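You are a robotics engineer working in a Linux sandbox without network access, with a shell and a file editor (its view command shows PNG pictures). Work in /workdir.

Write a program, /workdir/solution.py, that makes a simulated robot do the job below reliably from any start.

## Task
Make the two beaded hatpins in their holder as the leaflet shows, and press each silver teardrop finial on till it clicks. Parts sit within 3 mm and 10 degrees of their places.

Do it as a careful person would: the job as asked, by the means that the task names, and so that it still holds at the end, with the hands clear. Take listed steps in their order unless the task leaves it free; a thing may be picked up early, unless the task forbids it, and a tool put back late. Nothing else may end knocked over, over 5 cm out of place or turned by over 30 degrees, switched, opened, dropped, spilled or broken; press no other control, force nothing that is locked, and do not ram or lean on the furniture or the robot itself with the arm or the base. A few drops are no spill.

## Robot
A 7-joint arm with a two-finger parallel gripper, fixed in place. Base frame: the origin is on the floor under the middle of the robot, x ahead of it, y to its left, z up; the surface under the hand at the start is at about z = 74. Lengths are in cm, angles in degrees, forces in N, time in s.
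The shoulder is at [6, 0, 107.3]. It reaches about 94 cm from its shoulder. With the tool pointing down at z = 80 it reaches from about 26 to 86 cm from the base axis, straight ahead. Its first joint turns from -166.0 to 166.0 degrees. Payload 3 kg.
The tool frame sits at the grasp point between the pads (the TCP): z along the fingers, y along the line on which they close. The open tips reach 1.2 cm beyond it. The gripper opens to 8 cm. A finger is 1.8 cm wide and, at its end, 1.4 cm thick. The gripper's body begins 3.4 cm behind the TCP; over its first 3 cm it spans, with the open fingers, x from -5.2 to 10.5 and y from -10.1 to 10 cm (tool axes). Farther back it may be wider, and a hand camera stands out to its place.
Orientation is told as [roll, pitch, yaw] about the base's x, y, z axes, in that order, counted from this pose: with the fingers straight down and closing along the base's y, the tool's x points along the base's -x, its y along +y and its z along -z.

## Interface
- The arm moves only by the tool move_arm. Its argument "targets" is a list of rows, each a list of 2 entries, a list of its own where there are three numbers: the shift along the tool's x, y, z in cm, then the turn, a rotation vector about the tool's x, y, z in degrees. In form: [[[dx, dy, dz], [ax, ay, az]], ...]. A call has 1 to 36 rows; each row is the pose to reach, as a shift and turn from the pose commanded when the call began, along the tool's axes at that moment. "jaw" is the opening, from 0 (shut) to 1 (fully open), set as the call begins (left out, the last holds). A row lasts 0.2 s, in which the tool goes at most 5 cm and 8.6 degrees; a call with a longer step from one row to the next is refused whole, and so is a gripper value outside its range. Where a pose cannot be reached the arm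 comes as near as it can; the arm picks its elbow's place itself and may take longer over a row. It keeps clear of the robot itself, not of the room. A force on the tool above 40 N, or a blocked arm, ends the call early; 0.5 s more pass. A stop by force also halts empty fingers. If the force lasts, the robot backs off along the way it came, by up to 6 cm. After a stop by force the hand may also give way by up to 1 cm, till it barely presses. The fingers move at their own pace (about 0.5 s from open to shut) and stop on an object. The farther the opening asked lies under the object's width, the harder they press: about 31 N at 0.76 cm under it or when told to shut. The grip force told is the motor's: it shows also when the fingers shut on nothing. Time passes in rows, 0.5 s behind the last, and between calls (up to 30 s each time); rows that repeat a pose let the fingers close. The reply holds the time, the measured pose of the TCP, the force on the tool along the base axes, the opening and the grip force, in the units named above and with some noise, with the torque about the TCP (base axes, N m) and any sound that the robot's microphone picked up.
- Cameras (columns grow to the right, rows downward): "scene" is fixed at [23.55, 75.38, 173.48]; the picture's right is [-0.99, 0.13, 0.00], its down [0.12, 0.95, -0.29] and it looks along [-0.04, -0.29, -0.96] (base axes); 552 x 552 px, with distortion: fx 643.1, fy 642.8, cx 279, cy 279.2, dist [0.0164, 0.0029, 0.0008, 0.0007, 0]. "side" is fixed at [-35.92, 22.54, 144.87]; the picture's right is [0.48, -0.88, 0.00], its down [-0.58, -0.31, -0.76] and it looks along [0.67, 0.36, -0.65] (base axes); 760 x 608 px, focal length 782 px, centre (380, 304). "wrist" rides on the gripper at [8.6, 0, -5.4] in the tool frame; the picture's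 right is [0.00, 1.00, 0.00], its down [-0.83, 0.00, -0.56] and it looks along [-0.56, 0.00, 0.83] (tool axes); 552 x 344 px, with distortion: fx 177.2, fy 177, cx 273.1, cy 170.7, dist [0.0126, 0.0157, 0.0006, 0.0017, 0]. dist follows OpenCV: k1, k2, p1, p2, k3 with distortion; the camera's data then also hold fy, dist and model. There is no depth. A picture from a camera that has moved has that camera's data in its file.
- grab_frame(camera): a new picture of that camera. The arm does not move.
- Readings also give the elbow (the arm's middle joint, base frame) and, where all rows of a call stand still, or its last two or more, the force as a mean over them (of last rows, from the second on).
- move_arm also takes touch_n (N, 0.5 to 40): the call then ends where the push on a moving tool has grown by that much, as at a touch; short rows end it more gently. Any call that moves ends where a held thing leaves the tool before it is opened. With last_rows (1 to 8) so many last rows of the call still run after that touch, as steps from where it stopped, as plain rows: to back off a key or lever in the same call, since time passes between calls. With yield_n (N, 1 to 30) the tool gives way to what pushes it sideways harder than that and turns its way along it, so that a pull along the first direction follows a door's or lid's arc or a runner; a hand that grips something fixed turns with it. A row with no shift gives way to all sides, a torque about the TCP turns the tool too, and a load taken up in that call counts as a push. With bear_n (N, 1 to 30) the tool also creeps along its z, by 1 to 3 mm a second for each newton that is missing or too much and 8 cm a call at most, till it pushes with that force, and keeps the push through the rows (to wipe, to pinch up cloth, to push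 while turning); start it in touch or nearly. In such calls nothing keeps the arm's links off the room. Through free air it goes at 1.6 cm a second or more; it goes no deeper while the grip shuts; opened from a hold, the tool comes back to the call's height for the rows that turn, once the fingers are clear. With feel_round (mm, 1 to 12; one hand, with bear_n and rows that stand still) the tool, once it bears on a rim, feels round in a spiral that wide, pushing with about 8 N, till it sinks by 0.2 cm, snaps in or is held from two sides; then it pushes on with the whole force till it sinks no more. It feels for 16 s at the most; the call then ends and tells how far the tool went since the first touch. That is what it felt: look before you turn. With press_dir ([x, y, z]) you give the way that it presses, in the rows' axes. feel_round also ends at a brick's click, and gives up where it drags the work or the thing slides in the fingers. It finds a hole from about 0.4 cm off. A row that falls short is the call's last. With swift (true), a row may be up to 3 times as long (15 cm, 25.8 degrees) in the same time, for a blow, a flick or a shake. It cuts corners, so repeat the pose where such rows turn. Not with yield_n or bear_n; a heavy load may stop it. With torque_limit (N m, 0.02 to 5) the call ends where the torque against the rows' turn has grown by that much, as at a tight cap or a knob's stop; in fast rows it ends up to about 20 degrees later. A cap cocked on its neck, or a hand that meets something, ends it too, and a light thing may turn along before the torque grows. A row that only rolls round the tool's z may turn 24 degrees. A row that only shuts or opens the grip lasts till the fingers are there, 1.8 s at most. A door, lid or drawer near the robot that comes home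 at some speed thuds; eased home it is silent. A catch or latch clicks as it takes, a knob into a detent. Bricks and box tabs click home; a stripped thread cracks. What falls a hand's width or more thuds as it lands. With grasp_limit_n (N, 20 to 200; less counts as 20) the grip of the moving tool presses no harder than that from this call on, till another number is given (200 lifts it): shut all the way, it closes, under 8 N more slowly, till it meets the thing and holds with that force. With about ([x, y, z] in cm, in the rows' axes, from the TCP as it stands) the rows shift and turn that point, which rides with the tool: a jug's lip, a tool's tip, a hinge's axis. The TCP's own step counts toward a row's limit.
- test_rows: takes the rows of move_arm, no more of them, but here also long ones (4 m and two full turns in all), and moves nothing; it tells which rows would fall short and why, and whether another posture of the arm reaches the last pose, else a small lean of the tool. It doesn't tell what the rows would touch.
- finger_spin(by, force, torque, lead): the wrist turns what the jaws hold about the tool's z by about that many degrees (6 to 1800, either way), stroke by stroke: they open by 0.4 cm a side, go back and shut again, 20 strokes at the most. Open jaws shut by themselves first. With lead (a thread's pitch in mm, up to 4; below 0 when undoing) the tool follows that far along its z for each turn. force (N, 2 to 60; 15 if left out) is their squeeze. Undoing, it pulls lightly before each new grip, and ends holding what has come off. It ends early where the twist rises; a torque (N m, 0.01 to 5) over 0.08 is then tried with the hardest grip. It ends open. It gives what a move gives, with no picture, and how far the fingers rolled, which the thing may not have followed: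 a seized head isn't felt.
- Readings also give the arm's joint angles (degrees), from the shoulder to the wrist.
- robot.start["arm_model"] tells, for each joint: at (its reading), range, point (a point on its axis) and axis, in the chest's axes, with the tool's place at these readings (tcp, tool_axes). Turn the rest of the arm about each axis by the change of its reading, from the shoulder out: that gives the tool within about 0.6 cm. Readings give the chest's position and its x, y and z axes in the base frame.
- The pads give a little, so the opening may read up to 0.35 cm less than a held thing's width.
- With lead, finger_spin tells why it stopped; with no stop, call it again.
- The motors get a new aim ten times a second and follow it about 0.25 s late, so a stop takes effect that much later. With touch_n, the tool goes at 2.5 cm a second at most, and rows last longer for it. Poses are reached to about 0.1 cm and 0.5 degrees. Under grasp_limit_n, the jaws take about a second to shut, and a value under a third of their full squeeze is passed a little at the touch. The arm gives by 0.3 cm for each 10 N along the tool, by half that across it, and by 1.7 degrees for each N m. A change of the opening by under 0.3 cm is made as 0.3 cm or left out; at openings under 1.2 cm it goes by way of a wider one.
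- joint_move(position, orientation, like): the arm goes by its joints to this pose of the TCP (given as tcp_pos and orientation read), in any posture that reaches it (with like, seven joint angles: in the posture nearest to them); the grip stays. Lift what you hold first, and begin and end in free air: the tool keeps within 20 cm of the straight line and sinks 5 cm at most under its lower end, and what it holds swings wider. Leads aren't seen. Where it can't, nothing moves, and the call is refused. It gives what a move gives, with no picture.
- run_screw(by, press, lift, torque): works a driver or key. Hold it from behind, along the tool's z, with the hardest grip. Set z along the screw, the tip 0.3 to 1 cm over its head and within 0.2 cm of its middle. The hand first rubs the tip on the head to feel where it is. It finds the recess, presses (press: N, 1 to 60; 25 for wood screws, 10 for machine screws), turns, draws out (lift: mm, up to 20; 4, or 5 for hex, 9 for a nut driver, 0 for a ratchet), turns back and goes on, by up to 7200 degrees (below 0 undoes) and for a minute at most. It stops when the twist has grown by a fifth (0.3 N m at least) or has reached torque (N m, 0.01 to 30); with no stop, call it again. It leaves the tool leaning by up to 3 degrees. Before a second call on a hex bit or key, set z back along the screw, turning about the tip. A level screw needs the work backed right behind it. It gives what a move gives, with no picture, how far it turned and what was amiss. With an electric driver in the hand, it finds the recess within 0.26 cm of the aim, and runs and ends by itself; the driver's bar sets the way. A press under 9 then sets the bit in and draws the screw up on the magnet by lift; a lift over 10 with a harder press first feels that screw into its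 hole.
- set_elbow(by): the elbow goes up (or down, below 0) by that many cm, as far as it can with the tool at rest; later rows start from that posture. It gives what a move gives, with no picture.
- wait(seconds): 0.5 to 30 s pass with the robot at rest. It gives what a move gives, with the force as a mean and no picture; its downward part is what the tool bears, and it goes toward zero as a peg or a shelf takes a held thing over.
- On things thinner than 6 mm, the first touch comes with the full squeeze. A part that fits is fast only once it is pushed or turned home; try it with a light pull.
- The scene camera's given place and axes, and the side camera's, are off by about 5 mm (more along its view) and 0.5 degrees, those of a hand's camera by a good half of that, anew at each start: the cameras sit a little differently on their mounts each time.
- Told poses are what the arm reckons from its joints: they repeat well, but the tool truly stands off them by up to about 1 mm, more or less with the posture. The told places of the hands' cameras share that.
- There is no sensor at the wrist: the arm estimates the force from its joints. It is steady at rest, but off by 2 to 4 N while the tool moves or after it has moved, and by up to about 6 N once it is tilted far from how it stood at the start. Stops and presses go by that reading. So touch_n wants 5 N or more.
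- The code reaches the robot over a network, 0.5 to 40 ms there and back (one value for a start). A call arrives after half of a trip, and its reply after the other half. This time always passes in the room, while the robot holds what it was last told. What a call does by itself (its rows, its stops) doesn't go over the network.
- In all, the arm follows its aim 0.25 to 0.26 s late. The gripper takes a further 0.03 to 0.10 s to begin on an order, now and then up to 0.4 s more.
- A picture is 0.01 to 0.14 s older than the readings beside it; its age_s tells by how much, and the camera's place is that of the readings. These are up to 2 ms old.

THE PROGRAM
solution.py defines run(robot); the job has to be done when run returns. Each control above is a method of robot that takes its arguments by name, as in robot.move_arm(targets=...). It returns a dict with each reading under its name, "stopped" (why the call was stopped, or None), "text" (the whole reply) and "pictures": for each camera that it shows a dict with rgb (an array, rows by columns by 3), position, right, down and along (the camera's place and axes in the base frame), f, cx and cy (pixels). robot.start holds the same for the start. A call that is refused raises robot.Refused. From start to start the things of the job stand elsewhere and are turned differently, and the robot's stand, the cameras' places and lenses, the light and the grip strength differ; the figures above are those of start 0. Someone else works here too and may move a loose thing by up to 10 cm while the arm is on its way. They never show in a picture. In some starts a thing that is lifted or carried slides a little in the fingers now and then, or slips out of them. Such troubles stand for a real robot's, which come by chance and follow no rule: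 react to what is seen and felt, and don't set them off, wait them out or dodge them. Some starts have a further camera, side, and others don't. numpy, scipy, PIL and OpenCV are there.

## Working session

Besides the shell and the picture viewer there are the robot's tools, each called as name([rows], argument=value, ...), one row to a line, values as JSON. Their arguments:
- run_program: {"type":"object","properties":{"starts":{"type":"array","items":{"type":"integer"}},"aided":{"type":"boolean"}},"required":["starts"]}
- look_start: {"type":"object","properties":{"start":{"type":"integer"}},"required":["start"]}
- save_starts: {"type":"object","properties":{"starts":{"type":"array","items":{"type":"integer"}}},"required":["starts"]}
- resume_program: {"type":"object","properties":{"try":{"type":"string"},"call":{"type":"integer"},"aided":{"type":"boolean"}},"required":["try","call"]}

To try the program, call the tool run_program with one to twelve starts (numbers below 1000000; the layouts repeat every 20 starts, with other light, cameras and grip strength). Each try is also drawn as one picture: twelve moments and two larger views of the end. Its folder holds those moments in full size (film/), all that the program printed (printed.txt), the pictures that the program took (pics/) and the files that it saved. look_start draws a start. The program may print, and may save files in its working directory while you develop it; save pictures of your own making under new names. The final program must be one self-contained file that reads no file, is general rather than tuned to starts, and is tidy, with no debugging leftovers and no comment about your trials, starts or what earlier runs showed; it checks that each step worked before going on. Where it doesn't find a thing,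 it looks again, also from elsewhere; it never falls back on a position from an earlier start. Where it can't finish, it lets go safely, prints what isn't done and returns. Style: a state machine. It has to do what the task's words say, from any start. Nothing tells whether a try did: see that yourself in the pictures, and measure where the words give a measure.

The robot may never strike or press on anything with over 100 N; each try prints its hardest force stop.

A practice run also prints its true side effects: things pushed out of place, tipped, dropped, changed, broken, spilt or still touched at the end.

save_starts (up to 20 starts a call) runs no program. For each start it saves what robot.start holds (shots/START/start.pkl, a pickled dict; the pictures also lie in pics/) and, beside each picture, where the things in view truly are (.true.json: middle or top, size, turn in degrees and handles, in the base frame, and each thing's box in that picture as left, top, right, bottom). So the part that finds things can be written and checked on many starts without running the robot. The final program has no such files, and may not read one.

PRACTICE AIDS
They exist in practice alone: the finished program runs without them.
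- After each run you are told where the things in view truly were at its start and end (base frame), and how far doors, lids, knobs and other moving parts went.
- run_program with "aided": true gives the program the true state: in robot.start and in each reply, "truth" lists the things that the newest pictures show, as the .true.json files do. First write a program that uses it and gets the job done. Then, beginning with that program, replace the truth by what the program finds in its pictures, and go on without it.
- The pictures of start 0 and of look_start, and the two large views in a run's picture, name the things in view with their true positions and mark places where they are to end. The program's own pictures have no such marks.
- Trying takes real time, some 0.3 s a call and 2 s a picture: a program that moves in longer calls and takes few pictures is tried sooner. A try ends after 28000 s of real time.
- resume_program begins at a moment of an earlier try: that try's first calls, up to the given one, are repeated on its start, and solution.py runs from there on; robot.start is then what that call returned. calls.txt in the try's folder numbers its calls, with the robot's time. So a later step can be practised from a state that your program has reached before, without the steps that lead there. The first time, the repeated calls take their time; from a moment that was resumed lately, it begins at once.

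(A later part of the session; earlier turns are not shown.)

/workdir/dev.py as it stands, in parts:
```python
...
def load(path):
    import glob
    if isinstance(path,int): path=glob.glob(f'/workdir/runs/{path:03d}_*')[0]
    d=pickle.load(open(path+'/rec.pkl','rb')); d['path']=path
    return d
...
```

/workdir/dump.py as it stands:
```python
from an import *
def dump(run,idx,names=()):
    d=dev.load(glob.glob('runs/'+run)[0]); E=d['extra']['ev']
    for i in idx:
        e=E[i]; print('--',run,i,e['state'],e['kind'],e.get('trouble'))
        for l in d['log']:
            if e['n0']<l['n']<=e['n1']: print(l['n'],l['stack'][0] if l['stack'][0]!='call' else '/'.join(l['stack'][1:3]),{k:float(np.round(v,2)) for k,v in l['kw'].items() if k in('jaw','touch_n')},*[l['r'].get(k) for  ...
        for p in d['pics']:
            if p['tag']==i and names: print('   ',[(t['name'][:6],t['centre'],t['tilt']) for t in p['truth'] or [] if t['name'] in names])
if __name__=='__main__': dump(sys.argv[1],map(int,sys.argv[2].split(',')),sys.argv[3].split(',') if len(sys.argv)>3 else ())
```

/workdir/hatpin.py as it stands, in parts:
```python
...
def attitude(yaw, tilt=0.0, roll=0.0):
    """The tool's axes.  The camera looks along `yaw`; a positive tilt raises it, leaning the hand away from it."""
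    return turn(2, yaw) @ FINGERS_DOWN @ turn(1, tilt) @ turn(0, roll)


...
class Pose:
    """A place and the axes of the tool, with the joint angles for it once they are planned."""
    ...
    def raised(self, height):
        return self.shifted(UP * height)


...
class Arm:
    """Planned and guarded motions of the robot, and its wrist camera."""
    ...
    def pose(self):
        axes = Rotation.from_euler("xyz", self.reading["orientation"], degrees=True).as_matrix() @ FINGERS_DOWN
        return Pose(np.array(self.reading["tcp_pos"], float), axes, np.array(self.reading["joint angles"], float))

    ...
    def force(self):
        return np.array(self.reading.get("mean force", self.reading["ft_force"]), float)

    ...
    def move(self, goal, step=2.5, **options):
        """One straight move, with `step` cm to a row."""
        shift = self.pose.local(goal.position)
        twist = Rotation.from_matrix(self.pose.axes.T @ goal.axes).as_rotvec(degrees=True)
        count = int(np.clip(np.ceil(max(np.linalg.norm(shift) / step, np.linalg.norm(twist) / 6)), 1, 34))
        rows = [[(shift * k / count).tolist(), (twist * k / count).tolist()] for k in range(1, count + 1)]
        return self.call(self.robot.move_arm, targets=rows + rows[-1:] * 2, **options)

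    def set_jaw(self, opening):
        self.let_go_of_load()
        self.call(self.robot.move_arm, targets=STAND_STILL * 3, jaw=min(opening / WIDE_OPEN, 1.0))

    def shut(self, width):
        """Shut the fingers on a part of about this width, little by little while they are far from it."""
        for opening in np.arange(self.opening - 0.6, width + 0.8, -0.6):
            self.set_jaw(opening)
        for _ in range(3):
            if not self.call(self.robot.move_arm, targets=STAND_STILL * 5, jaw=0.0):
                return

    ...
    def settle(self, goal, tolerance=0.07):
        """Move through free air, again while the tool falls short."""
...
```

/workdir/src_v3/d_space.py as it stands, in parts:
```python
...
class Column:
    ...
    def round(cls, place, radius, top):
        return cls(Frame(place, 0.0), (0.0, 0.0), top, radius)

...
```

```bash
cd /workdir; python3 an.py 017_start43 | cut -c1-330 | sed -n '/choose_part silver/,$p' | head -28; echo; python3 an.py 017_start41 | cut -c1-250 | sed -n '/choose_part silver/,$p'
```

```text
66 choose_part silver n423 p3 sc 0.50 ld 0.19 lean 90/90 err [ 0.03  0.03 -0.02] y-108 t0 p90 g[-0.28  0.72]  
67 pick_up silver n436 p1 open 1.1 held [-0.25  0.    0.68] 
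68 aim silver n444 p2 meas [ 0.    0.02 -0.09] a0.0,0.0 sc 0.17 true [ 0.14 -0.01  0.04] tl 0 pin 0.00 [0. 0.] 
69 put_in silver n452 p0 87.28:5 87.14:2 
70 verify silver n456 p2  
71 press silver n465 p0 91.22:1 92.57:1 89.74:1! 89.72:10 89.72:12 89.7:15 89.66:16 89.58:16snap 90.55:0 
72 clear silver n481 p0  
73 choose_part silver n481 p3 sc 0.47 ld 0.11 lean 90/90 err [-0.07 -0.02 -0.02] y-175 t10 p100 g[0.   0.87] MOVE 
74 pick_up silver n489 p1 open 1.1 held [-0.04  0.    0.81] 
75 put_down silver n496 p0 78.32:3 75.37:3 75.35:4 77.25:1 
76 clear silver n504 p0  
77 choose_part silver n504 p3 sc 0.42 ld 0.09 lean 90/90 err [ 0.02  0.01 -0.02] y84 t10 p-80 g[0.28 0.92]  
78 pick_up silver n512 p1 open 1.07 held [0.29 0.   0.91] 
79 aim silver n519 p2 meas [ 0.01  0.02 -0.03] a-5.2,-0.0 sc 0.18 true [-0.01 -0.02  0.04] tl 2 pin 0.09 [ 0.11 -0.27] 
80 put_in silver n526 p0 87.66:3! 87.66:2 
81 verify silver n533 p2  
82 press silver n541 p0 91.21:1 92.6:2 89.75:3! 89.72:6 89.71:8 89.71:11 89.7:15 89.69:15 89.68:17 89.64:19 89.63:21 89.56:23 89.56:25 89.55:27 89.55:29 89.54:30 89.53:34 89.55:20 90.94:0 the finial of the right hatpin did not click
83 recover silver n570 p0  
84 verify silver n570 p2  
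85 press silver n574 p0 91.19:1 92.57:2 89.6:2! 89.61:6 89.6:7 89.59:10 89.56:11 89.56:13 89.56:15 89.55:18 89.55:22 89.56:23 89.56:26 89.54:26 89.55:30 89.55:32 89.53:34 89.53:35 89.53:20 89.6:7 91.08:-1 the finial of the right hatpin did not click
86 recover silver n601 p0  
87 verify silver n601 p2  
88 press silver n605 p0 91.24:1 92.6:2 89.61:2! 89.6:7 89.59:6 89.57:9 89.57:10 89.57:14 89.56:17 89.55:18 89.57:20 89.55:23 89.55:26 89.53:29 89.53:29 89.55:31 89.5:35 89.55:19 91.0:-0 the finial of the right hatpin did not click
89 recover silver n632 p0  
90 verify silver n632 p2  
91 press silver n636 p0 91.19:0 92.58:2 89.61:2! 89.6:7 89.6:6 89.57:8 89.57:11 89.57:13 89.57:14 89.56:18 89.56:19 89.55:23 89.55:24 89.54:27 89.54:31 89.54:32 89.53:35 89.56:18 90.92:1 the finial of the right hatpin did not click
92 recover silver n662 p0  
93 verify silver n662 p2  

69 choose_part silver n435 p3 sc 0.49 ld 0.15 lean 90/94 err [-0.03  0.05 -0.02] y90 t-5 p85 g[-0.28  1.07]  
70 pick_up silver n447 p1 open 1.78 held [ 0.07 -0.    0.71] the fingers met something beside the silver finial
71 recover silver n455 p0  
72 survey silver n457 p6  
73 clear silver n470 p0  
74 choose_part silver n470 p5 sc 0.49 ld 0.19 lean 91/94 err [-0.01  0.04 -0.02] y-135 t0 p-180 g[0.55 0.72] MOVE 
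75 pick_up silver n489 p1 open 1.92 held [ 0.59 -0.    0.72] 
76 put_down silver n499 p0 78.32:-0 75.27:1 75.28:1 77.23:1 
77 clear silver n507 p0  
78 choose_part silver n507 p3 sc 0.47 ld 0.13 lean 93/90 err [ 0.01 -0.01 -0.02] y38 t10 p-83 g[0.28 0.91]  
79 pick_up silver n513 p1 open 1.07 held [0.26 0.   0.9 ] 
80 aim silver n520 p2 meas [0.   0.02 0.  ] a3.3,-1.8 sc 0.20 true [ 0.02 -0.   -0.02] tl 3 pin 0.23 [-0.06 -0.07] 
81 put_in silver n527 p0 87.6:0! 87.61:-1 
82 verify silver n534 p2  
83 press silver n543 p0 91.3:2 92.6:1 89.75:3! 89.75:5 89.73:8 89.74:12 89.71:13 89.61:16snap 90.72:-1 
84 clear silver n558 p0  
85 choose_part silver n558 p9  no silver finial is to be seen
86 recover silver n589 p0  
87 survey silver n589 p6  
88 clear silver n602 p0  
89 choose_part silver n602 p11  no silver finial is to be seen
90 recover silver n638 p0  
91 survey silver n638 p6  
92 clear silver n652 p0  
93 choose_part silver n652 p3 sc 0.49 ld 0.17 lean 87/90 err [0.08 0.06 0.02] y-173 t5 p-82 g[0.28 0.8 ]  
94 pick_up silver n658 p1 open 1.07 held [0.27 0.   0.83] 
95 aim silver n666 p2 meas [0.   0.04 0.  ] a-3.2,1.8 sc 0.24 true [ 0.01 -0.    0.02] tl 4 pin 0.12 [ 0.07 -0.2 ] 
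96 put_in silver n673 p0 87.58:1! 87.58:-0 
97 verify silver n680 p2  
98 press silver n689 p0 91.26:2 92.66:2 89.78:2! 89.77:5 89.77:8 89.71:11 89.71:13 89.67:15 89.59:17snap 91.17:1 
99 final_check  n705 p4  
100 finish  n715 p0  
```

```bash
cd /workdir; python3 dump.py 017_start43 80,81,82,83 | cut -c1-200; python3 - <<'E'
import sys; sys.path.insert(0,'/workdir')
from an import *
d=dev.load('runs/017_start43')
for l in d['log']:
    if 550<l['n']<560: print(l['n'],{k:v for k,v in l['r'].items() if k not in('joint angles','elbow','chest position','chest axes')})
print({str(l['r'].get('heard')) for l in d['log']})
E
grep -n -i "snap\|click\|heard" runs/017_start43/calls.txt | head
```

```text
-- 017_start43 80 put_in silver finial None
527 move/settle {} [23.41, 67.62, 91.75] [-0.6, -79.8, 110.5] [-0.4, -0.4, 2.3] 1.05  
528 move/settle {} [23.45, 67.51, 88.98] [-0.7, -80.3, 111.2] [0.5, 0.4, 3.7] 1.05  
529 move/settle {} [23.48, 67.64, 89.01] [-0.9, -79.8, 110.9] [-0.7, -0.9, 1.4] 1.05  
530 move/settle {} [23.4, 67.53, 88.96] [1.1, -80.1, 109.4] [-0.1, 0.1, 1.7] 1.05  
531 move/settle {} [23.44, 67.52, 88.95] [1.1, -80.1, 108.9] [0.2, -1.3, 1.2] 1.05  
532 move/feel {'touch_n': 6.0} [23.47, 67.6, 87.66] [-0.5, -80.2, 110.5] [1.3, -0.2, 2.7] 1.05  stopped in row 15: the force on the tool changed by as much 
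533 set_jaw/put_in {'jaw': 0.25} [23.46, 67.6, 87.66] [-0.5, -80.2, 110.5] [1.3, -0.3, 1.8] 1.95  
-- 017_start43 81 verify silver finial None
534 set_jaw/withdraw {'jaw': 0.88} [23.46, 67.6, 87.67] [-0.5, -80.2, 110.5] [1.3, -0.3, 1.7] 6.97  
535 move/settle {} [23.55, 67.6, 96.62] [-0.6, -80.2, 110.5] [1.9, -0.5, -0.1] 6.97  
536 swing/swing {} [18.53, 66.93, 94.29] [35.4, -29.7, 87.6] [-0.6, 0.7, 1.8] 6.97  
537 swing/swing {} [23.49, 69.27, 96.76] [0.0, -10.2, 65.4] [0.1, -1.0, 0.7] 6.97  
538 move/lower {'touch_n': 9.0} [23.51, 69.22, 93.67] [-0.1, -9.7, 65.0] [0.9, -0.4, 1.6] 6.97  
540 swing/travel {} [23.67, 67.13, 91.22] [-0.1, -10.1, 115.4] [1.6, -0.1, 0.9] 6.97  
-- 017_start43 82 press silver finial the finial of the right hatpin did not click
542 set_jaw/travel {'jaw': 0.0} [23.66, 67.13, 91.21] [0.0, -10.1, 115.3] [1.5, 0.0, 1.1] 0.0  
543 move/settle {} [23.62, 67.14, 92.74] [0.0, -10.1, 115.3] [2.6, -0.4, 0.1] 0.0  
544 swing/travel {} [23.16, 68.26, 94.1] [0.2, 0.0, 90.0] [0.3, -0.3, -0.1] 0.0  
545 move/lower {'touch_n': 9.0} [23.17, 68.28, 92.6] [-0.2, -0.2, 90.1] [1.3, 0.1, 1.8] 0.0  
546 move/settle {} [23.17, 68.28, 90.54] [0.0, 0.4, 90.6] [0.4, 0.0, 1.6] 0.0  
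547 move/settle {} [23.17, 68.39, 90.59] [0.2, 0.0, 90.1] [1.0, -1.1, -0.5] 0.0  
548 move/settle {} [23.14, 68.25, 90.62] [-0.3, -0.3, 90.1] [1.0, 0.6, -0.7] 0.0  
549 move/settle {} [23.16, 68.25, 90.62] [0.2, -0.1, 90.1] [1.3, 0.9, -0.1] 0.0  
550 move/feel {'touch_n': 6.0} [23.25, 68.28, 89.75] [0.2, 0.0, 90.1] [1.8, 0.4, 2.6] 0.0  stopped in row 10: the force on the tool changed by as much 
551 move/press {} [23.1, 68.36, 89.73] [0.0, 0.3, 90.6] [1.6, -0.8, 3.9] 0.0  
552 move/press {} [23.13, 68.31, 89.72] [-0.3, -0.1, 90.3] [0.7, -0.9, 6.5] 0.0  
553 move/press {} [23.24, 68.3, 89.71] [0.1, -0.2, 89.8] [1.7, 0.2, 8.5] 0.0  
554 move/press {} [23.22, 68.36, 89.71] [0.0, -0.5, 90.3] [2.1, 0.8, 10.8] 0.0  
555 move/press {} [23.19, 68.34, 89.7] [0.1, 0.0, 90.3] [1.7, -0.7, 14.6] 0.0  
556 move/press {} [23.11, 68.25, 89.69] [0.1, -0.1, 90.3] [1.2, -0.2, 15.1] 0.0  
557 move/press {} [23.18, 68.36, 89.68] [-0.4, 0.2, 90.4] [0.7, -0.5, 17.4] 0.0  
558 move/press {} [23.21, 68.31, 89.64] [0.0, -0.3, 89.9] [0.4, 0.5, 19.3] 0.0  
559 move/press {} [23.15, 68.34, 89.63] [-0.2, 0.0, 90.0] [1.5, 0.4, 21.1] 0.0  
560 move/press {} [23.19, 68.28, 89.56] [0.3, 0.0, 90.5] [1.6, -1.5, 22.7] 0.0  
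561 move/press {} [23.17, 68.35, 89.56] [0.1, 0.1, 90.0] [1.9, -0.7, 24.8] 0.0  
562 move/press {} [23.18, 68.31, 89.55] [-0.3, -0.6, 90.0] [0.1, 0.0, 27.3] 0.0  
563 move/press {} [23.17, 68.34, 89.55] [-0.1, 0.2, 90.5] [-0.1, -0.1, 28.8] 0.0  
564 move/press {} [23.14, 68.29, 89.54] [0.3, -0.2, 90.0] [-0.2, -0.1, 30.1] 0.0  
565 move/press {} [23.19, 68.33, 89.53] [-0.2, 0.0, 90.0] [0.7, -1.4, 33.7] 0.0  
566 move/settle {} [23.16, 68.09, 89.55] [0.0, 0.5, 90.5] [2.5, 0.2, 20.2] 0.0  
567 move/settle {} [23.11, 68.07, 89.6] [0.4, 0.6, 90.2] [0.4, -0.2, 3.5] 0.0  
568 move/settle {} [23.17, 68.28, 90.38] [-0.1, 0.4, 90.2] [-0.6, -1.2, -0.1] 0.0  
569 move/settle {} [23.18, 68.26, 90.94] [-0.1, 0.4, 90.2] [1.3, 0.1, 0.3] 0.0  
570 set_jaw/withdraw {'jaw': 0.88} [23.18, 68.27, 90.94] [-0.1, 0.4, 90.2] [1.3, 0.2, 0.4] 7.0  
-- 017_start43 83 recover silver finial None
551 {'stopped': None, 'clock': 876.2, 'tcp_pos': [23.1, 68.36, 89.73], 'orientation': [0.0, 0.3, 90.6], 'ft_force': [1.6, -0.8, 3.9], 'mean force': [1.64, -0.83, 3.93], 'ft_torque': [0.13, 0.27, 0.13], 'opening': 0.0, 'grip_force': 29.5, "joints allow a turn about the tool's z of": [150.0, -220.0]}
552 {'stopped': None, 'clock': 878.0, 'tcp_pos': [23.13, 68.31, 89.72], 'orientation': [-0.3, -0.1, 90.3], 'ft_force': [0.7, -0.9, 6.5], 'mean force': [0.68, -0.83, 6.49], 'ft_torque': [0.26, 0.15, 0.0], 'opening': 0.0, 'grip_force': 29.6, "joints allow a turn about the tool's z of": [150.0, -220.0]}
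553 {'stopped': None, 'clock': 879.5, 'tcp_pos': [23.24, 68.3, 89.71], 'orientation': [0.1, -0.2, 89.8], 'ft_force': [1.7, 0.2, 8.5], 'mean force': [1.79, 0.2, 8.52], 'ft_torque': [0.21, 0.26, 0.08], 'opening': 0.0, 'grip_force': 29.5, "joints allow a turn about the tool's z of": [150.0, -220.0]}
554 {'stopped': None, 'clock': 881.0, 'tcp_pos': [23.22, 68.36, 89.71], 'orientation': [0.0, -0.5, 90.3], 'ft_force': [2.1, 0.8, 10.8], 'mean force': [2.08, 0.75, 10.85], 'ft_torque': [0.08, 0.29, 0.16], 'opening': 0.0, 'grip_force': 30.2, "joints allow a turn about the tool's z of": [150.0, -220.0]}
555 {'stopped': None, 'clock': 882.8, 'tcp_pos': [23.19, 68.34, 89.7], 'orientation': [0.1, 0.0, 90.3], 'ft_force': [1.7, -0.7, 14.6], 'mean force': [1.65, -0.66, 14.41], 'ft_torque': [0.28, 0.26, 0.08], 'opening': 0.0, 'grip_force': 29.6, "joints allow a turn about the tool's z of": [150.0, -220.0]}
556 {'stopped': None, 'clock': 884.3, 'tcp_pos': [23.11, 68.25, 89.69], 'orientation': [0.1, -0.1, 90.3], 'ft_force': [1.2, -0.2, 15.1], 'mean force': [1.19, -0.14, 15.09], 'ft_torque': [0.3, 0.17, 0.08], 'opening': 0.0, 'grip_force': 29.0, "joints allow a turn about the tool's z of": [150.0, -220.0]}
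557 {'stopped': None, 'clock': 885.8, 'tcp_pos': [23.18, 68.36, 89.68], 'orientation': [-0.4, 0.2, 90.4], 'ft_force': [0.7, -0.5, 17.4], 'mean force': [0.67, -0.53, 17.52], 'ft_torque': [0.14, 0.19, 0.08], 'opening': 0.0, 'grip_force': 29.5, "joints allow a turn about the tool's z of": [150.0, -220.0]}
558 {'stopped': None, 'clock': 887.4, 'tcp_pos': [23.21, 68.31, 89.64], 'orientation': [0.0, -0.3, 89.9], 'ft_force': [0.4, 0.5, 19.3], 'mean force': [0.56, 0.09, 19.23], 'ft_torque': [0.07, 0.11, 0.05], 'opening': 0.0, 'grip_force': 29.4, "joints allow a turn about the tool's z of": [150.0, -220.0]}
559 {'stopped': None, 'clock': 888.9, 'tcp_pos': [23.15, 68.34, 89.63], 'orientation': [-0.2, 0.0, 90.0], 'ft_force': [1.5, 0.4, 21.1], 'mean force': [1.5, 0.41, 21.13], 'ft_torque': [0.12, 0.21, 0.02], 'opening': 0.0, 'grip_force': 29.5, "joints allow a turn about the tool's z of": [150.0, -220.0]}
{'snap', 'None'}
```

```bash
cd /workdir; cat > t22.py <<'E'
from an import *
# all presses: height at first touch, at snap, force
for r in sorted(glob.glob('runs/01[1-7]*')):
    try: d=dev.load(r); E=d['extra']['ev']
    except Exception: continue
    top=d['extra']['sockets'][0][2]; out=[]
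    for i,e in enumerate(E):
        if e['state']=='press':
            L=[l for l in d['log'] if e['n0']<l['n']<=e['n1'] and l['stack'][1:3] in(['move','press'],['move','feel'])]
            if L: out.append(' '.join(f"{l['r']['tcp_pos'][2]-top:.2f}:{l['r'].get('mean force',l['r']['ft_force'])[2]:.0f}{'S' if l['r'].get('heard') else ''}" for l in L))
            else: out.append('-')
    for o in out[:3]: print(r[5:],o)
E
python3 t22.py | cut -c1-200
```

```text
011_start0 10.20:3 10.20:4 10.18:7 10.17:9 10.16:13 10.15:16 10.14:18 10.09:20 10.04:22S
011_start13 10.29:2 10.28:3 10.27:6 10.25:10 10.24:11 10.12:13S
011_start13 10.28:1 10.27:5 10.27:7 10.26:10 10.23:11 10.15:14S
012_start1 10.19:0 10.15:3 10.15:5 10.14:9 10.13:11 10.12:15 10.08:16 9.98:17S
012_start1 10.17:0 10.14:4 10.17:5 10.16:9 10.13:11 10.02:12S
012_start12 10.37:-0 10.36:3 10.39:5 10.38:8 10.34:9 10.23:11S
012_start12 10.38:0 10.36:3 10.35:5 10.34:7 10.34:9 10.30:13 10.33:14 10.20:16S
012_start2 10.20:1 10.19:3 10.19:5 10.18:8 10.17:10 10.05:12S
012_start2 10.22:2 10.19:4 10.18:5 10.17:9 10.17:10 10.14:13 10.13:14 10.08:17S
012_start3 9.97:1 9.96:4 9.96:5 9.93:8 9.92:10 9.91:12 9.81:13S
012_start3 9.97:0 9.96:4 9.97:5 9.95:8 9.94:9 9.93:12 9.91:14 9.84:16S
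012_start6 10.37:2 10.37:5 10.36:7 10.35:11 10.33:12 10.31:16 10.21:16S
014_start0 10.17:2 10.16:5 10.15:7 10.13:10 10.13:12 10.04:14S
014_start0 10.20:3 10.15:6 10.15:7 10.14:10 10.13:12 10.13:14 10.14:16 10.07:18 10.02:21S
014_start10 10.17:2 10.13:5 10.13:6 10.11:9 10.10:11 10.01:13S
014_start10 10.16:4 10.13:6 10.15:6 10.14:10 10.12:13 10.11:14 10.06:17 10.00:17S
014_start11 10.15:2 10.13:6 10.13:8 10.12:11 10.11:12 10.10:14 10.10:15 10.07:19 10.00:20S
014_start11 10.17:4 10.16:6 10.15:6 10.15:10 10.15:11 10.11:14 10.08:15 10.06:17 10.00:19S
014_start14 10.17:1 10.16:5 10.15:7 10.14:11 10.13:13 10.09:16 10.00:17S
014_start14 10.16:2 10.17:5 10.16:6 10.16:11 10.15:13 10.14:17 10.13:19 10.01:21S
014_start15 10.18:1 10.17:4 10.17:7 10.15:9 10.15:11 10.12:15 10.12:17 10.02:18S
014_start15 10.18:0 10.17:4 10.14:6 10.17:10 10.16:12 10.05:12S
014_start17 10.17:2 10.16:4 10.17:6 10.15:9 10.14:11 10.14:14 10.12:15 10.04:16S
014_start17 10.16:1 10.18:4 10.16:6 10.14:10 10.14:12 10.13:14 10.10:16 10.04:17S
014_start18 10.19:-0 10.16:3 10.15:4 10.14:7 10.14:8 10.12:11 10.06:12 10.02:14S
014_start18 10.17:-1 10.17:2 10.15:4 10.14:8 10.14:11 10.12:13 10.01:14S
014_start19 10.13:1 10.15:5 10.14:7 10.11:10 10.10:13 10.01:13S
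014_start19 10.17:1 10.15:5 10.15:8 10.14:9 10.13:11 10.11:15 10.08:15 10.06:18 10.02:21S
014_start4 10.16:1 10.14:6 10.13:6 10.13:9 10.12:12 10.06:15 9.98:16S
014_start4 10.17:2 10.15:5 10.15:6 10.13:7 10.13:10 10.12:16 10.13:18 10.02:19S
014_start7 10.16:2 10.16:4 10.15:6 10.11:8 10.10:10 10.09:12 10.09:13 9.99:15S
014_start9 10.16:1 10.15:5 10.13:6 10.15:11 10.12:12 10.12:16 10.11:16 10.10:19 10.01:21S
014_start9 10.16:2 10.16:5 10.15:7 10.13:8 10.13:12 10.12:14 10.09:18 10.01:18S
016_start21 10.17:-0 10.16:3 10.15:4 10.14:8 10.13:9 10.03:12S
016_start21 10.16:-1 10.15:3 10.16:4 10.15:8 10.14:9 10.13:11 10.10:12 10.07:15 10.06:-1S
017_start41 10.14:3 10.14:5 10.12:8 10.13:11 10.10:13 10.00:16S
017_start41 10.17:2 10.16:5 10.16:8 10.10:11 10.10:13 10.06:16 9.98:17S
017_start42 10.17:-0 10.17:3 10.15:5 10.14:8 10.14:10 10.12:13 10.11:15 10.03:16S
017_start42 10.17:0 10.16:4 10.16:6 10.16:10 10.15:11 10.15:14 10.14:16 10.07:18 10.01:20S
017_start43 10.18:1 10.13:3 10.18:5 10.16:9 10.16:12 10.14:15 10.10:17 10.02:17S
017_start43 10.19:3 10.17:4 10.16:6 10.15:9 10.15:11 10.14:14 10.13:15 10.12:18 10.08:19 10.07:21 10.00:23 10.00:25 9.99:27 9.99:29 9.98:30 9.97:34
017_start43 10.04:2 10.05:6 10.04:7 10.03:10 10.00:11 10.00:13 10.00:15 9.99:18 9.99:22 10.00:23 10.00:26 9.98:26 9.99:30 9.99:32 9.97:34 9.97:35
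017_start45 10.15:1 10.13:5 10.13:7 10.11:11 10.11:12 10.08:16 10.08:19 9.98:20S
017_start45 10.15:0 10.13:4 10.11:6 10.09:10 10.08:11 10.07:15 10.01:15S
017_start46 10.17:-1 10.16:2 10.13:4 10.13:8 10.12:9 10.10:13 10.00:14S
017_start46 10.17:-0 10.13:2 10.13:4 10.14:6 10.11:9 10.02:10S
017_start47 10.14:1 10.13:4 10.12:6 10.11:10 10.10:10 10.08:13 9.99:13S
017_start47 10.16:-0 10.15:4 10.13:4 10.14:8 10.14:11 10.12:13 10.12:15 10.01:15S
017_start48 10.15:-0 10.14:3 10.14:5 10.13:7 10.13:9 10.12:12 10.11:14 10.02:15S
017_start48 10.16:-1 10.16:3 10.15:4 10.14:7 10.14:8 10.13:11 10.11:13 10.04:14 9.99:17S
017_start52 10.16:2 10.17:5 10.14:8 10.14:10 10.11:12 10.03:14S
017_start52 10.15:0 10.17:4 10.16:5 10.15:8 10.14:9 10.13:12 10.13:15 10.12:18 10.05:20 10.00:21S
017_start53 10.17:0 10.14:4 10.11:5 10.13:9 10.13:11 10.10:15 10.10:17 9.98:18S
017_start53 10.15:2 10.13:4 10.13:7 10.11:11 10.10:11 10.02:12S
017_start56 10.19:0 10.18:4 10.15:5 10.13:8 10.13:10 10.11:13 10.10:14 10.04:16S
017_start56 10.19:2 10.17:5 10.17:7 10.14:9 10.15:10 10.04:12S
```

```bash
cd /workdir; python3 - <<'E'
import sys; sys.path.insert(0,'/workdir')
from an import *
d=dev.load('runs/017_start43')
for p in d['pics']:
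    if p['tag'] in (70,81,84,87): print(p['tag'],[t for t in p['truth'] if 'finial' in t['name'] or t['name']=='hatpin'])
E
sed -n 548,572p runs/017_start43/calls.txt | cut -c1-200
```

```text
70 [{'name': 'hatpin', 'centre': [15.9, 68.5, 81.4], 'size': [1.0, 1.0, 11.3], 'yaw': 128.0, 'tilt': 0, 'foot_top_z': [75.8, 87.1]}, {'name': 'hatpin', 'centre': [23.1, 68.5, 81.4], 'size': [1.0, 1.0, 11.3], 'yaw': 97.0, 'tilt': 0, 'foot_top_z': [75.8, 87.1]}, {'name': 'teardrop finial', 'centre': [40.2, 72.0, 74.6], 'size': [1.2, 1.2, 2.0], 'yaw': 5.0, 'tilt': 90, 'foot_top_z': [74.0, 75.2]}, {'name': 'teardrop finial', 'centre': [15.9, 68.5, 87.6], 'size': [1.2, 1.2, 2.0], 'yaw': -129.0, 'tilt': 0, 'foot_top_z': [86.6, 88.5]}]
70 [{'name': 'hatpin', 'centre': [15.9, 68.5, 81.4], 'size': [1.0, 1.0, 11.3], 'yaw': 128.0, 'tilt': 0, 'foot_top_z': [75.8, 87.1]}, {'name': 'hatpin', 'centre': [23.1, 68.5, 81.4], 'size': [1.0, 1.0, 11.3], 'yaw': 97.0, 'tilt': 0, 'foot_top_z': [75.8, 87.1]}, {'name': 'teardrop finial', 'centre': [40.2, 72.0, 74.6], 'size': [1.2, 1.2, 2.0], 'yaw': 5.0, 'tilt': 90, 'foot_top_z': [74.0, 75.2]}, {'name': 'teardrop finial', 'centre': [15.9, 68.5, 87.6], 'size': [1.2, 1.2, 2.0], 'yaw': -129.0, 'tilt': 0, 'foot_top_z': [86.6, 88.5]}]
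81 [{'name': 'hatpin', 'centre': [15.9, 68.5, 81.4], 'size': [1.0, 1.0, 11.3], 'yaw': 128.0, 'tilt': 0, 'foot_top_z': [75.8, 87.1]}, {'name': 'hatpin', 'centre': [23.1, 68.5, 81.4], 'size': [1.0, 1.0, 11.3], 'yaw': 96.0, 'tilt': 0, 'foot_top_z': [75.8, 87.1]}, {'name': 'teardrop finial', 'centre': [23.1, 68.5, 87.6], 'size': [1.2, 1.2, 2.0], 'yaw': -54.0, 'tilt': 0, 'foot_top_z': [86.6, 88.5]}, {'name': 'teardrop finial', 'centre': [15.9, 68.5, 87.4], 'size': [1.2, 1.2, 2.0], 'yaw': -129.0, 'tilt': 0, 'foot_top_z': [86.5, 88.4]}]
81 [{'name': 'hatpin', 'centre': [15.9, 68.5, 81.4], 'size': [1.0, 1.0, 11.3], 'yaw': 128.0, 'tilt': 0, 'foot_top_z': [75.8, 87.1]}, {'name': 'hatpin', 'centre': [23.1, 68.5, 81.4], 'size': [1.0, 1.0, 11.3], 'yaw': 96.0, 'tilt': 0, 'foot_top_z': [75.8, 87.1]}, {'name': 'teardrop finial', 'centre': [23.1, 68.5, 87.6], 'size': [1.2, 1.2, 2.0], 'yaw': -54.0, 'tilt': 0, 'foot_top_z': [86.6, 88.5]}, {'name': 'teardrop finial', 'centre': [15.9, 68.5, 87.4], 'size': [1.2, 1.2, 2.0], 'yaw': -129.0, 'tilt': 0, 'foot_top_z': [86.5, 88.4]}]
84 [{'name': 'hatpin', 'centre': [15.9, 68.5, 81.4], 'size': [1.0, 1.0, 11.3], 'yaw': 128.0, 'tilt': 0, 'foot_top_z': [75.8, 87.1]}, {'name': 'hatpin', 'centre': [23.1, 68.5, 81.4], 'size': [1.0, 1.0, 11.3], 'yaw': 97.0, 'tilt': 0, 'foot_top_z': [75.8, 87.1]}, {'name': 'teardrop finial', 'centre': [23.1, 68.5, 87.4], 'size': [1.2, 1.2, 2.0], 'yaw': -55.0, 'tilt': 7, 'foot_top_z': [86.3, 88.5]}, {'name': 'teardrop finial', 'centre': [15.9, 68.5, 87.4], 'size': [1.2, 1.2, 2.0], 'yaw': -129.0, 'tilt': 0, 'foot_top_z': [86.5, 88.4]}]
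84 [{'name': 'hatpin', 'centre': [15.9, 68.5, 81.4], 'size': [1.0, 1.0, 11.3], 'yaw': 128.0, 'tilt': 0, 'foot_top_z': [75.8, 87.1]}, {'name': 'hatpin', 'centre': [23.1, 68.5, 81.4], 'size': [1.0, 1.0, 11.3], 'yaw': 97.0, 'tilt': 0, 'foot_top_z': [75.8, 87.1]}, {'name': 'teardrop finial', 'centre': [23.1, 68.5, 87.4], 'size': [1.2, 1.2, 2.0], 'yaw': -55.0, 'tilt': 7, 'foot_top_z': [86.3, 88.5]}, {'name': 'teardrop finial', 'centre': [15.9, 68.5, 87.4], 'size': [1.2, 1.2, 2.0], 'yaw': -129.0, 'tilt': 0, 'foot_top_z': [86.5, 88.4]}]
87 [{'name': 'hatpin', 'centre': [15.9, 68.5, 81.4], 'size': [1.0, 1.0, 11.3], 'yaw': 128.0, 'tilt': 0, 'foot_top_z': [75.8, 87.1]}, {'name': 'hatpin', 'centre': [23.1, 68.5, 81.4], 'size': [1.0, 1.0, 11.3], 'yaw': 98.0, 'tilt': 0, 'foot_top_z': [75.8, 87.1]}, {'name': 'teardrop finial', 'centre': [23.0, 68.4, 87.4], 'size': [1.2, 1.2, 2.0], 'yaw': -53.0, 'tilt': 8, 'foot_top_z': [86.4, 88.5]}, {'name': 'teardrop finial', 'centre': [15.9, 68.5, 87.4], 'size': [1.2, 1.2, 2.0], 'yaw': -129.0, 'tilt': 0, 'foot_top_z': [86.5, 88.4]}]
87 [{'name': 'hatpin', 'centre': [15.9, 68.5, 81.4], 'size': [1.0, 1.0, 11.3], 'yaw': 128.0, 'tilt': 0, 'foot_top_z': [75.8, 87.1]}, {'name': 'hatpin', 'centre': [23.1, 68.5, 81.4], 'size': [1.0, 1.0, 11.3], 'yaw': 98.0, 'tilt': 0, 'foot_top_z': [75.8, 87.1]}, {'name': 'teardrop finial', 'centre': [23.0, 68.4, 87.4], 'size': [1.2, 1.2, 2.0], 'yaw': -53.0, 'tilt': 8, 'foot_top_z': [86.4, 88.5]}, {'name': 'teardrop finial', 'centre': [15.9, 68.5, 87.4], 'size': [1.2, 1.2, 2.0], 'yaw': -129.0, 'tilt': 0, 'foot_top_z': [86.5, 88.4]}]
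548 870.9 s move_arm
549 872.0 s move_arm
550 874.5 s move_arm
551 876.2 s move_arm
552 878.0 s move_arm
553 879.5 s move_arm
554 881.0 s move_arm
555 882.8 s move_arm
556 884.3 s move_arm
557 885.8 s move_arm
558 887.4 s move_arm
559 888.9 s move_arm
560 890.4 s move_arm
561 891.9 s move_arm
562 893.5 s move_arm
563 895.0 s move_arm
564 896.5 s move_arm
565 898.1 s move_arm
566 899.2 s move_arm
567 900.3 s move_arm
568 901.5 s move_arm
569 902.6 s move_arm
570 904.1 s move_arm
571 905.6 s joint_move
572 905.6 s grab_frame
```

```bash
cd /workdir; cat > solution.py <<'E'
import numpy as np
S=[[[0,0,0],[0,0,0]]]
def run(robot):
    def show(tag,r):
        T=robot.grab_frame(camera='scene').get('truth') or []
        T=[t for t in T if t['name'] in('hatpin','teardrop finial') and t['centre'][0]>20]
        print(tag,r['tcp_pos'],r.get('mean force',r['ft_force']),r.get('heard',''),'|',*[(t['centre'],t['tilt']) for t in T])
    def go(dx,dy,dz,n=4,**k):
        return robot.move_arm(targets=[[[dx*i/n,dy*i/n,dz*i/n],[0,0,0]] for i in range(1,n+1)]+[[[dx,dy,dz],[0,0,0]]]*2,**k)
    show('start',robot.start)
    show('touch',go(0,0,1.6,14,touch_n=6))
    show('8N',go(0,0,.25))
    for k in range(3): show('still',go(0,0,0))
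    for d in (.1,.1,.1,.1,-.1,-.1,-.1,-.1,-.1,-.1,-.1,-.1,.1,.1,.1,.1): show(f'dx{d}',go(d,0,0))
    show('up',go(0,0,-.8))
    r=go(0,0,1.8,30,touch_n=30); print(r['text']); show('press',r)
    show('up',go(0,0,-1.5))
E
```

```text
(no output)
```

resume_program(try="017_start43", call=549, aided=true)

```text
start 43: the program ran to its end; ended at 920 s after 49 calls; force stops 0; side effects: none; picture: runs/018_start43/film.png
truly, at the start (base frame, cm): hatpin middle [37.7, 64.2, 80.8], turned 86.0 degrees; fluted bead middle [13.4, 59.2, 74.4], turned 151.0 degrees; faceted bead middle [17.9, 59.9, 75.0], turned 25.0 degrees; glass pearl middle [27.9, 76.3, 74.7], turned 76.0 degrees; barrel bead middle [-8.2, 71.7, 74.8], turned 92.0 degrees; hatpin middle [43.3, 63.8, 80.8], turned 86.0 degrees; barrel bead middle [18.7, 55.2, 74.8], turned -22.0 degrees; fluted bead middle [-1.6, 61.7, 75.2], turned -51.0 degrees; faceted bead middle [4.9, 71.2, 75.0], turned -47.0 degrees; glass pearl middle [20.5, 51.6, 74.7], turned -157.0 degrees; teardrop finial middle [40.2, 72.0, 74.6], turned 5.0 degrees; teardrop finial middle [33.8, 71.9, 74.6], turned 74.0 degrees; pin board middle [40.4, 60.6, 75.8], turned -4.0 degrees
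truly, at the end (base frame, cm): hatpin middle [15.9, 68.5, 81.4], turned 128.0 degrees; fluted bead middle [15.8, 68.5, 80.9], turned 161.0 degrees; faceted bead middle [15.9, 68.5, 82.4], turned 36.0 degrees; glass pearl middle [23.1, 68.5, 85.7], turned 75.0 degrees; barrel bead middle [15.9, 68.5, 85.6], turned 22.0 degrees; hatpin middle [23.1, 68.5, 81.4], turned 96.0 degrees; barrel bead middle [23.1, 68.5, 81.3], turned -13.0 degrees; fluted bead middle [23.1, 68.5, 82.5], turned -121.0 degrees; faceted bead middle [23.2, 68.5, 84.0], turned -65.0 degrees; glass pearl middle [15.9, 68.5, 84.1], turned -133.0 degrees; teardrop finial middle [23.1, 68.5, 87.6], turned -54.0 degrees; teardrop finial middle [15.9, 68.5, 87.4], turned -129.0 degrees; hatpin holder middle [19.5, 68.5, 76.8], turned 0.0 degrees; pin board middle [40.3, 60.6, 75.8], turned -4.0 degrees; hatpin leaflet middle [25.3, 91.8, 87.3], turned 0.0 degrees; bead board middle [0.1, 56.8, 74.6], turned -2.0 degrees
73] [1.45, 0.38, 5.97]  | ([23.1, 68.5, 81.4], 0) ([23.1, 68.5, 87.5], 0)
still [23.2, 68.32, 89.73] [1.44, 0.42, 5.86]  | ([23.1, 68.5, 81.4], 0) ([23.1, 68.5, 87.5], 0)
dx0.1 [23.24, 68.26, 89.72] [0.86, 0.05, 6.39]  | ([23.1, 68.5, 81.4], 0) ([23.2, 68.5, 87.5], 1)
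dx0.1 [23.24, 68.17, 89.7] [1.74, 0.14, 5.02]  | ([23.1, 68.5, 81.4], 1) ([23.1, 68.4, 87.5], 1)
dx0.1 [23.22, 68.11, 89.73] [2.39, 0.34, 5.77]  | ([23.1, 68.4, 81.4], 1) ([23.1, 68.3, 87.5], 1)
dx0.1 [23.23, 67.97, 89.71] [1.54, 0.89, 5.95]  | ([23.1, 68.4, 81.5], 2) ([23.1, 68.2, 87.5], 2)
dx-0.1 [23.26, 68.03, 89.72] [1.9, -0.81, 6.05]  | ([23.1, 68.4, 81.5], 1) ([23.2, 68.3, 87.5], 1)
dx-0.1 [23.28, 68.06, 89.72] [2.28, -0.13, 4.57]  | ([23.1, 68.4, 81.5], 1) ([23.2, 68.3, 87.5], 1)
dx-0.1 [23.24, 68.2, 89.73] [0.87, -0.78, 5.66]  | ([23.1, 68.4, 81.4], 0) ([23.2, 68.4, 87.5], 0)
dx-0.1 [23.23, 68.36, 89.71] [0.1, -1.17, 4.55]  | ([23.1, 68.5, 81.4], 1) ([23.1, 68.6, 87.5], 1)
dx-0.1 [23.23, 68.37, 89.71] [0.07, -1.1, 4.4]  | ([23.1, 68.5, 81.4], 1) ([23.1, 68.6, 87.5], 1)
dx-0.1 [23.27, 68.49, 89.71] [0.22, -1.5, 4.86]  | ([23.1, 68.5, 81.4], 1) ([23.2, 68.7, 87.5], 1)
dx-0.1 [23.24, 68.63, 89.73] [0.06, -1.65, 5.59]  | ([23.1, 68.6, 81.5], 2) ([23.2, 68.8, 87.5], 2)
dx-0.1 [23.26, 68.68, 89.73] [-0.54, -1.61, 5.28]  | ([23.1, 68.6, 81.5], 2) ([23.2, 68.9, 87.5], 2)
dx0.1 [23.24, 68.61, 89.73] [0.54, -2.01, 5.23]  | ([23.1, 68.6, 81.5], 1) ([23.2, 68.8, 87.5], 2)
dx0.1 [23.21, 68.55, 89.71] [0.73, -0.92, 6.0]  | ([23.1, 68.6, 81.4], 1) ([23.1, 68.7, 87.5], 1)
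dx0.1 [23.19, 68.44, 89.73] [0.12, -0.43, 5.63]  | ([23.1, 68.6, 81.4], 1) ([23.1, 68.7, 87.5], 1)
dx0.1 [23.22, 68.34, 89.72] [1.41, 0.8, 4.25]  | ([23.1, 68.5, 81.4], 0) ([23.1, 68.5, 87.5], 0)
up [23.24, 68.29, 90.29] [0.7, -0.61, -1.44]  | ([23.1, 68.5, 81.4], 0) ([23.1, 68.5, 87.6], 0)
clock: 918.5
tcp_pos: [23.25, 68.49, 89.66]
orientation: [0.1, -0.8, 90.1]
ft_force: [0.3, -0.3, 17.9]
mean force: [0.21, -0.37, 17.89]
ft_torque: [0.11, 0.13, 0.06]
opening: 0.0
grip_force: 29.5
joint angles: [75.0, 38.4, 1.0, 89.0, -0.4, 51.9, -14.1]
elbow: [12.61, 25.2, 126.91]
joints allow a turn about the tool's z of: [150.0, -220.0]
chest position: [-0.01, -0.03, 107.31]
chest axes: [[1.0, 0.0, 0.0001], [0.0, 1.0, 0.0004], [-0.0001, -0.0004, 1.0]]
press [23.25, 68.49, 89.66] [0.21, -0.37, 17.89]  | ([23.2, 68.6, 81.4], 2) ([23.2, 68.7, 87.5], 4)
up [23.23, 68.27, 89.92] [1.23, -0.46, 0.86]  | ([23.1, 68.5, 81.4], 0) ([23.1, 68.5, 87.6], 0)
```

```bash
cd /workdir; cat > xp.py <<'E'
import sys; sys.path.insert(0,'/workdir')
from hatpin import *
S=[[[0,0,0],[0,0,0]]]
class X:
    def __init__(s,robot):
        s.robot=robot; s.arm=Arm.__new__(Arm); a=s.arm; a.robot=robot; a.reading=robot.start; a.load=np.zeros((0,3)); a.clicks=0
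    def show(s,tag,side=1):
        r=s.arm.reading; T=s.robot.grab_frame(camera='wrist').get('truth') or []
        T=[t for t in T if t['name'] in('hatpin','teardrop finial') and t['centre'][0]>20]
        print(tag,r['tcp_pos'],np.round(s.arm.force,0),r['opening'],r.get('heard',''),'|',*[(t['centre'],t['tilt']) for t in T])
E
cat > solution.py <<'E'
import sys; sys.path.insert(0,'/workdir')
from xp import *
def run(robot):
    x=X(robot); a=x.arm
    for yaw in (90,0):
        a.set_jaw(2.2); p=Pose(np.array([23.13,68.45,88.0]),attitude(yaw))
        a.settle(p.raised(2.5)); a.settle(p); x.show('round')
        a.shut(1.1); x.show('shut')
        for _ in range(12):
            if a.clicks or a.force[2]>30: break
            a.move(Pose(np.append(p.position[:2],a.pose.position[2]-.3),p.axes),step=.1); x.show('press')
        a.settle(p); a.set_jaw(2.2); x.show('open'); a.settle(p.raised(2.5))
        if a.clicks: break
E
```

```text
(no output)
```

resume_program(try="017_start43", call=570, aided=true)

```text
start 43: the program ran to its end; ended at 916 s after 12 calls; force stops 0; side effects: none; picture: runs/019_start43/film.png
truly, at the start (base frame, cm): hatpin middle [37.7, 64.2, 80.8], turned 86.0 degrees; fluted bead middle [13.4, 59.2, 74.4], turned 151.0 degrees; faceted bead middle [17.9, 59.9, 75.0], turned 25.0 degrees; glass pearl middle [27.9, 76.3, 74.7], turned 76.0 degrees; barrel bead middle [-8.2, 71.7, 74.8], turned 92.0 degrees; hatpin middle [43.3, 63.8, 80.8], turned 86.0 degrees; barrel bead middle [18.7, 55.2, 74.8], turned -22.0 degrees; fluted bead middle [-1.6, 61.7, 75.2], turned -51.0 degrees; faceted bead middle [4.9, 71.2, 75.0], turned -47.0 degrees; glass pearl middle [20.5, 51.6, 74.7], turned -157.0 degrees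; teardrop finial middle [40.2, 72.0, 74.6], turned 5.0 degrees; teardrop finial middle [33.8, 71.9, 74.6], turned 74.0 degrees; pin board middle [40.4, 60.6, 75.8], turned -4.0 degrees
truly, at the end (base frame, cm): hatpin middle [15.9, 68.5, 81.4], turned 128.0 degrees; fluted bead middle [15.8, 68.5, 80.9], turned 161.0 degrees; faceted bead middle [15.9, 68.5, 82.4], turned 36.0 degrees; glass pearl middle [23.2, 68.5, 85.7], turned 75.0 degrees; barrel bead middle [15.9, 68.5, 85.6], turned 22.0 degrees; hatpin middle [23.1, 68.5, 81.4], turned 97.0 degrees; barrel bead middle [23.1, 68.5, 81.3], turned -13.0 degrees; fluted bead middle [23.1, 68.5, 82.5], turned -120.0 degrees; faceted bead middle [23.2, 68.5, 84.0], turned -64.0 degrees; glass pearl middle [15.9, 68.5, 84.1], turned -133.0 degrees; teardrop finial middle [23.1, 68.5, 87.4], turned -54.0 degrees; teardrop finial middle [15.9, 68.5, 87.4], turned -129.0 degrees; hatpin holder middle [19.5, 68.5, 76.8], turned 0.0 degrees; hatpin leaflet middle [25.3, 91.8, 87.3], turned 0.0 degrees; pin board middle [40.3, 60.6, 75.8], turned -4.0 degrees; bead board middle [0.1, 56.8, 74.6], turned -2.0 degrees
round [23.12, 68.47, 87.99] [ 0. -0. -0.] 2.23  | ([23.1, 68.5, 81.4], 0) ([23.1, 68.5, 87.4], 7)
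shut [23.11, 68.48, 87.99] [ 1. -0.  0.] 1.07 snap | ([23.1, 68.5, 81.5], 0) ([23.1, 68.5, 87.4], 1)
open [23.11, 68.48, 87.99] [ 2. -0.  1.] 2.17  | ([23.1, 68.5, 81.4], 0) ([23.1, 68.5, 87.4], 0)
```

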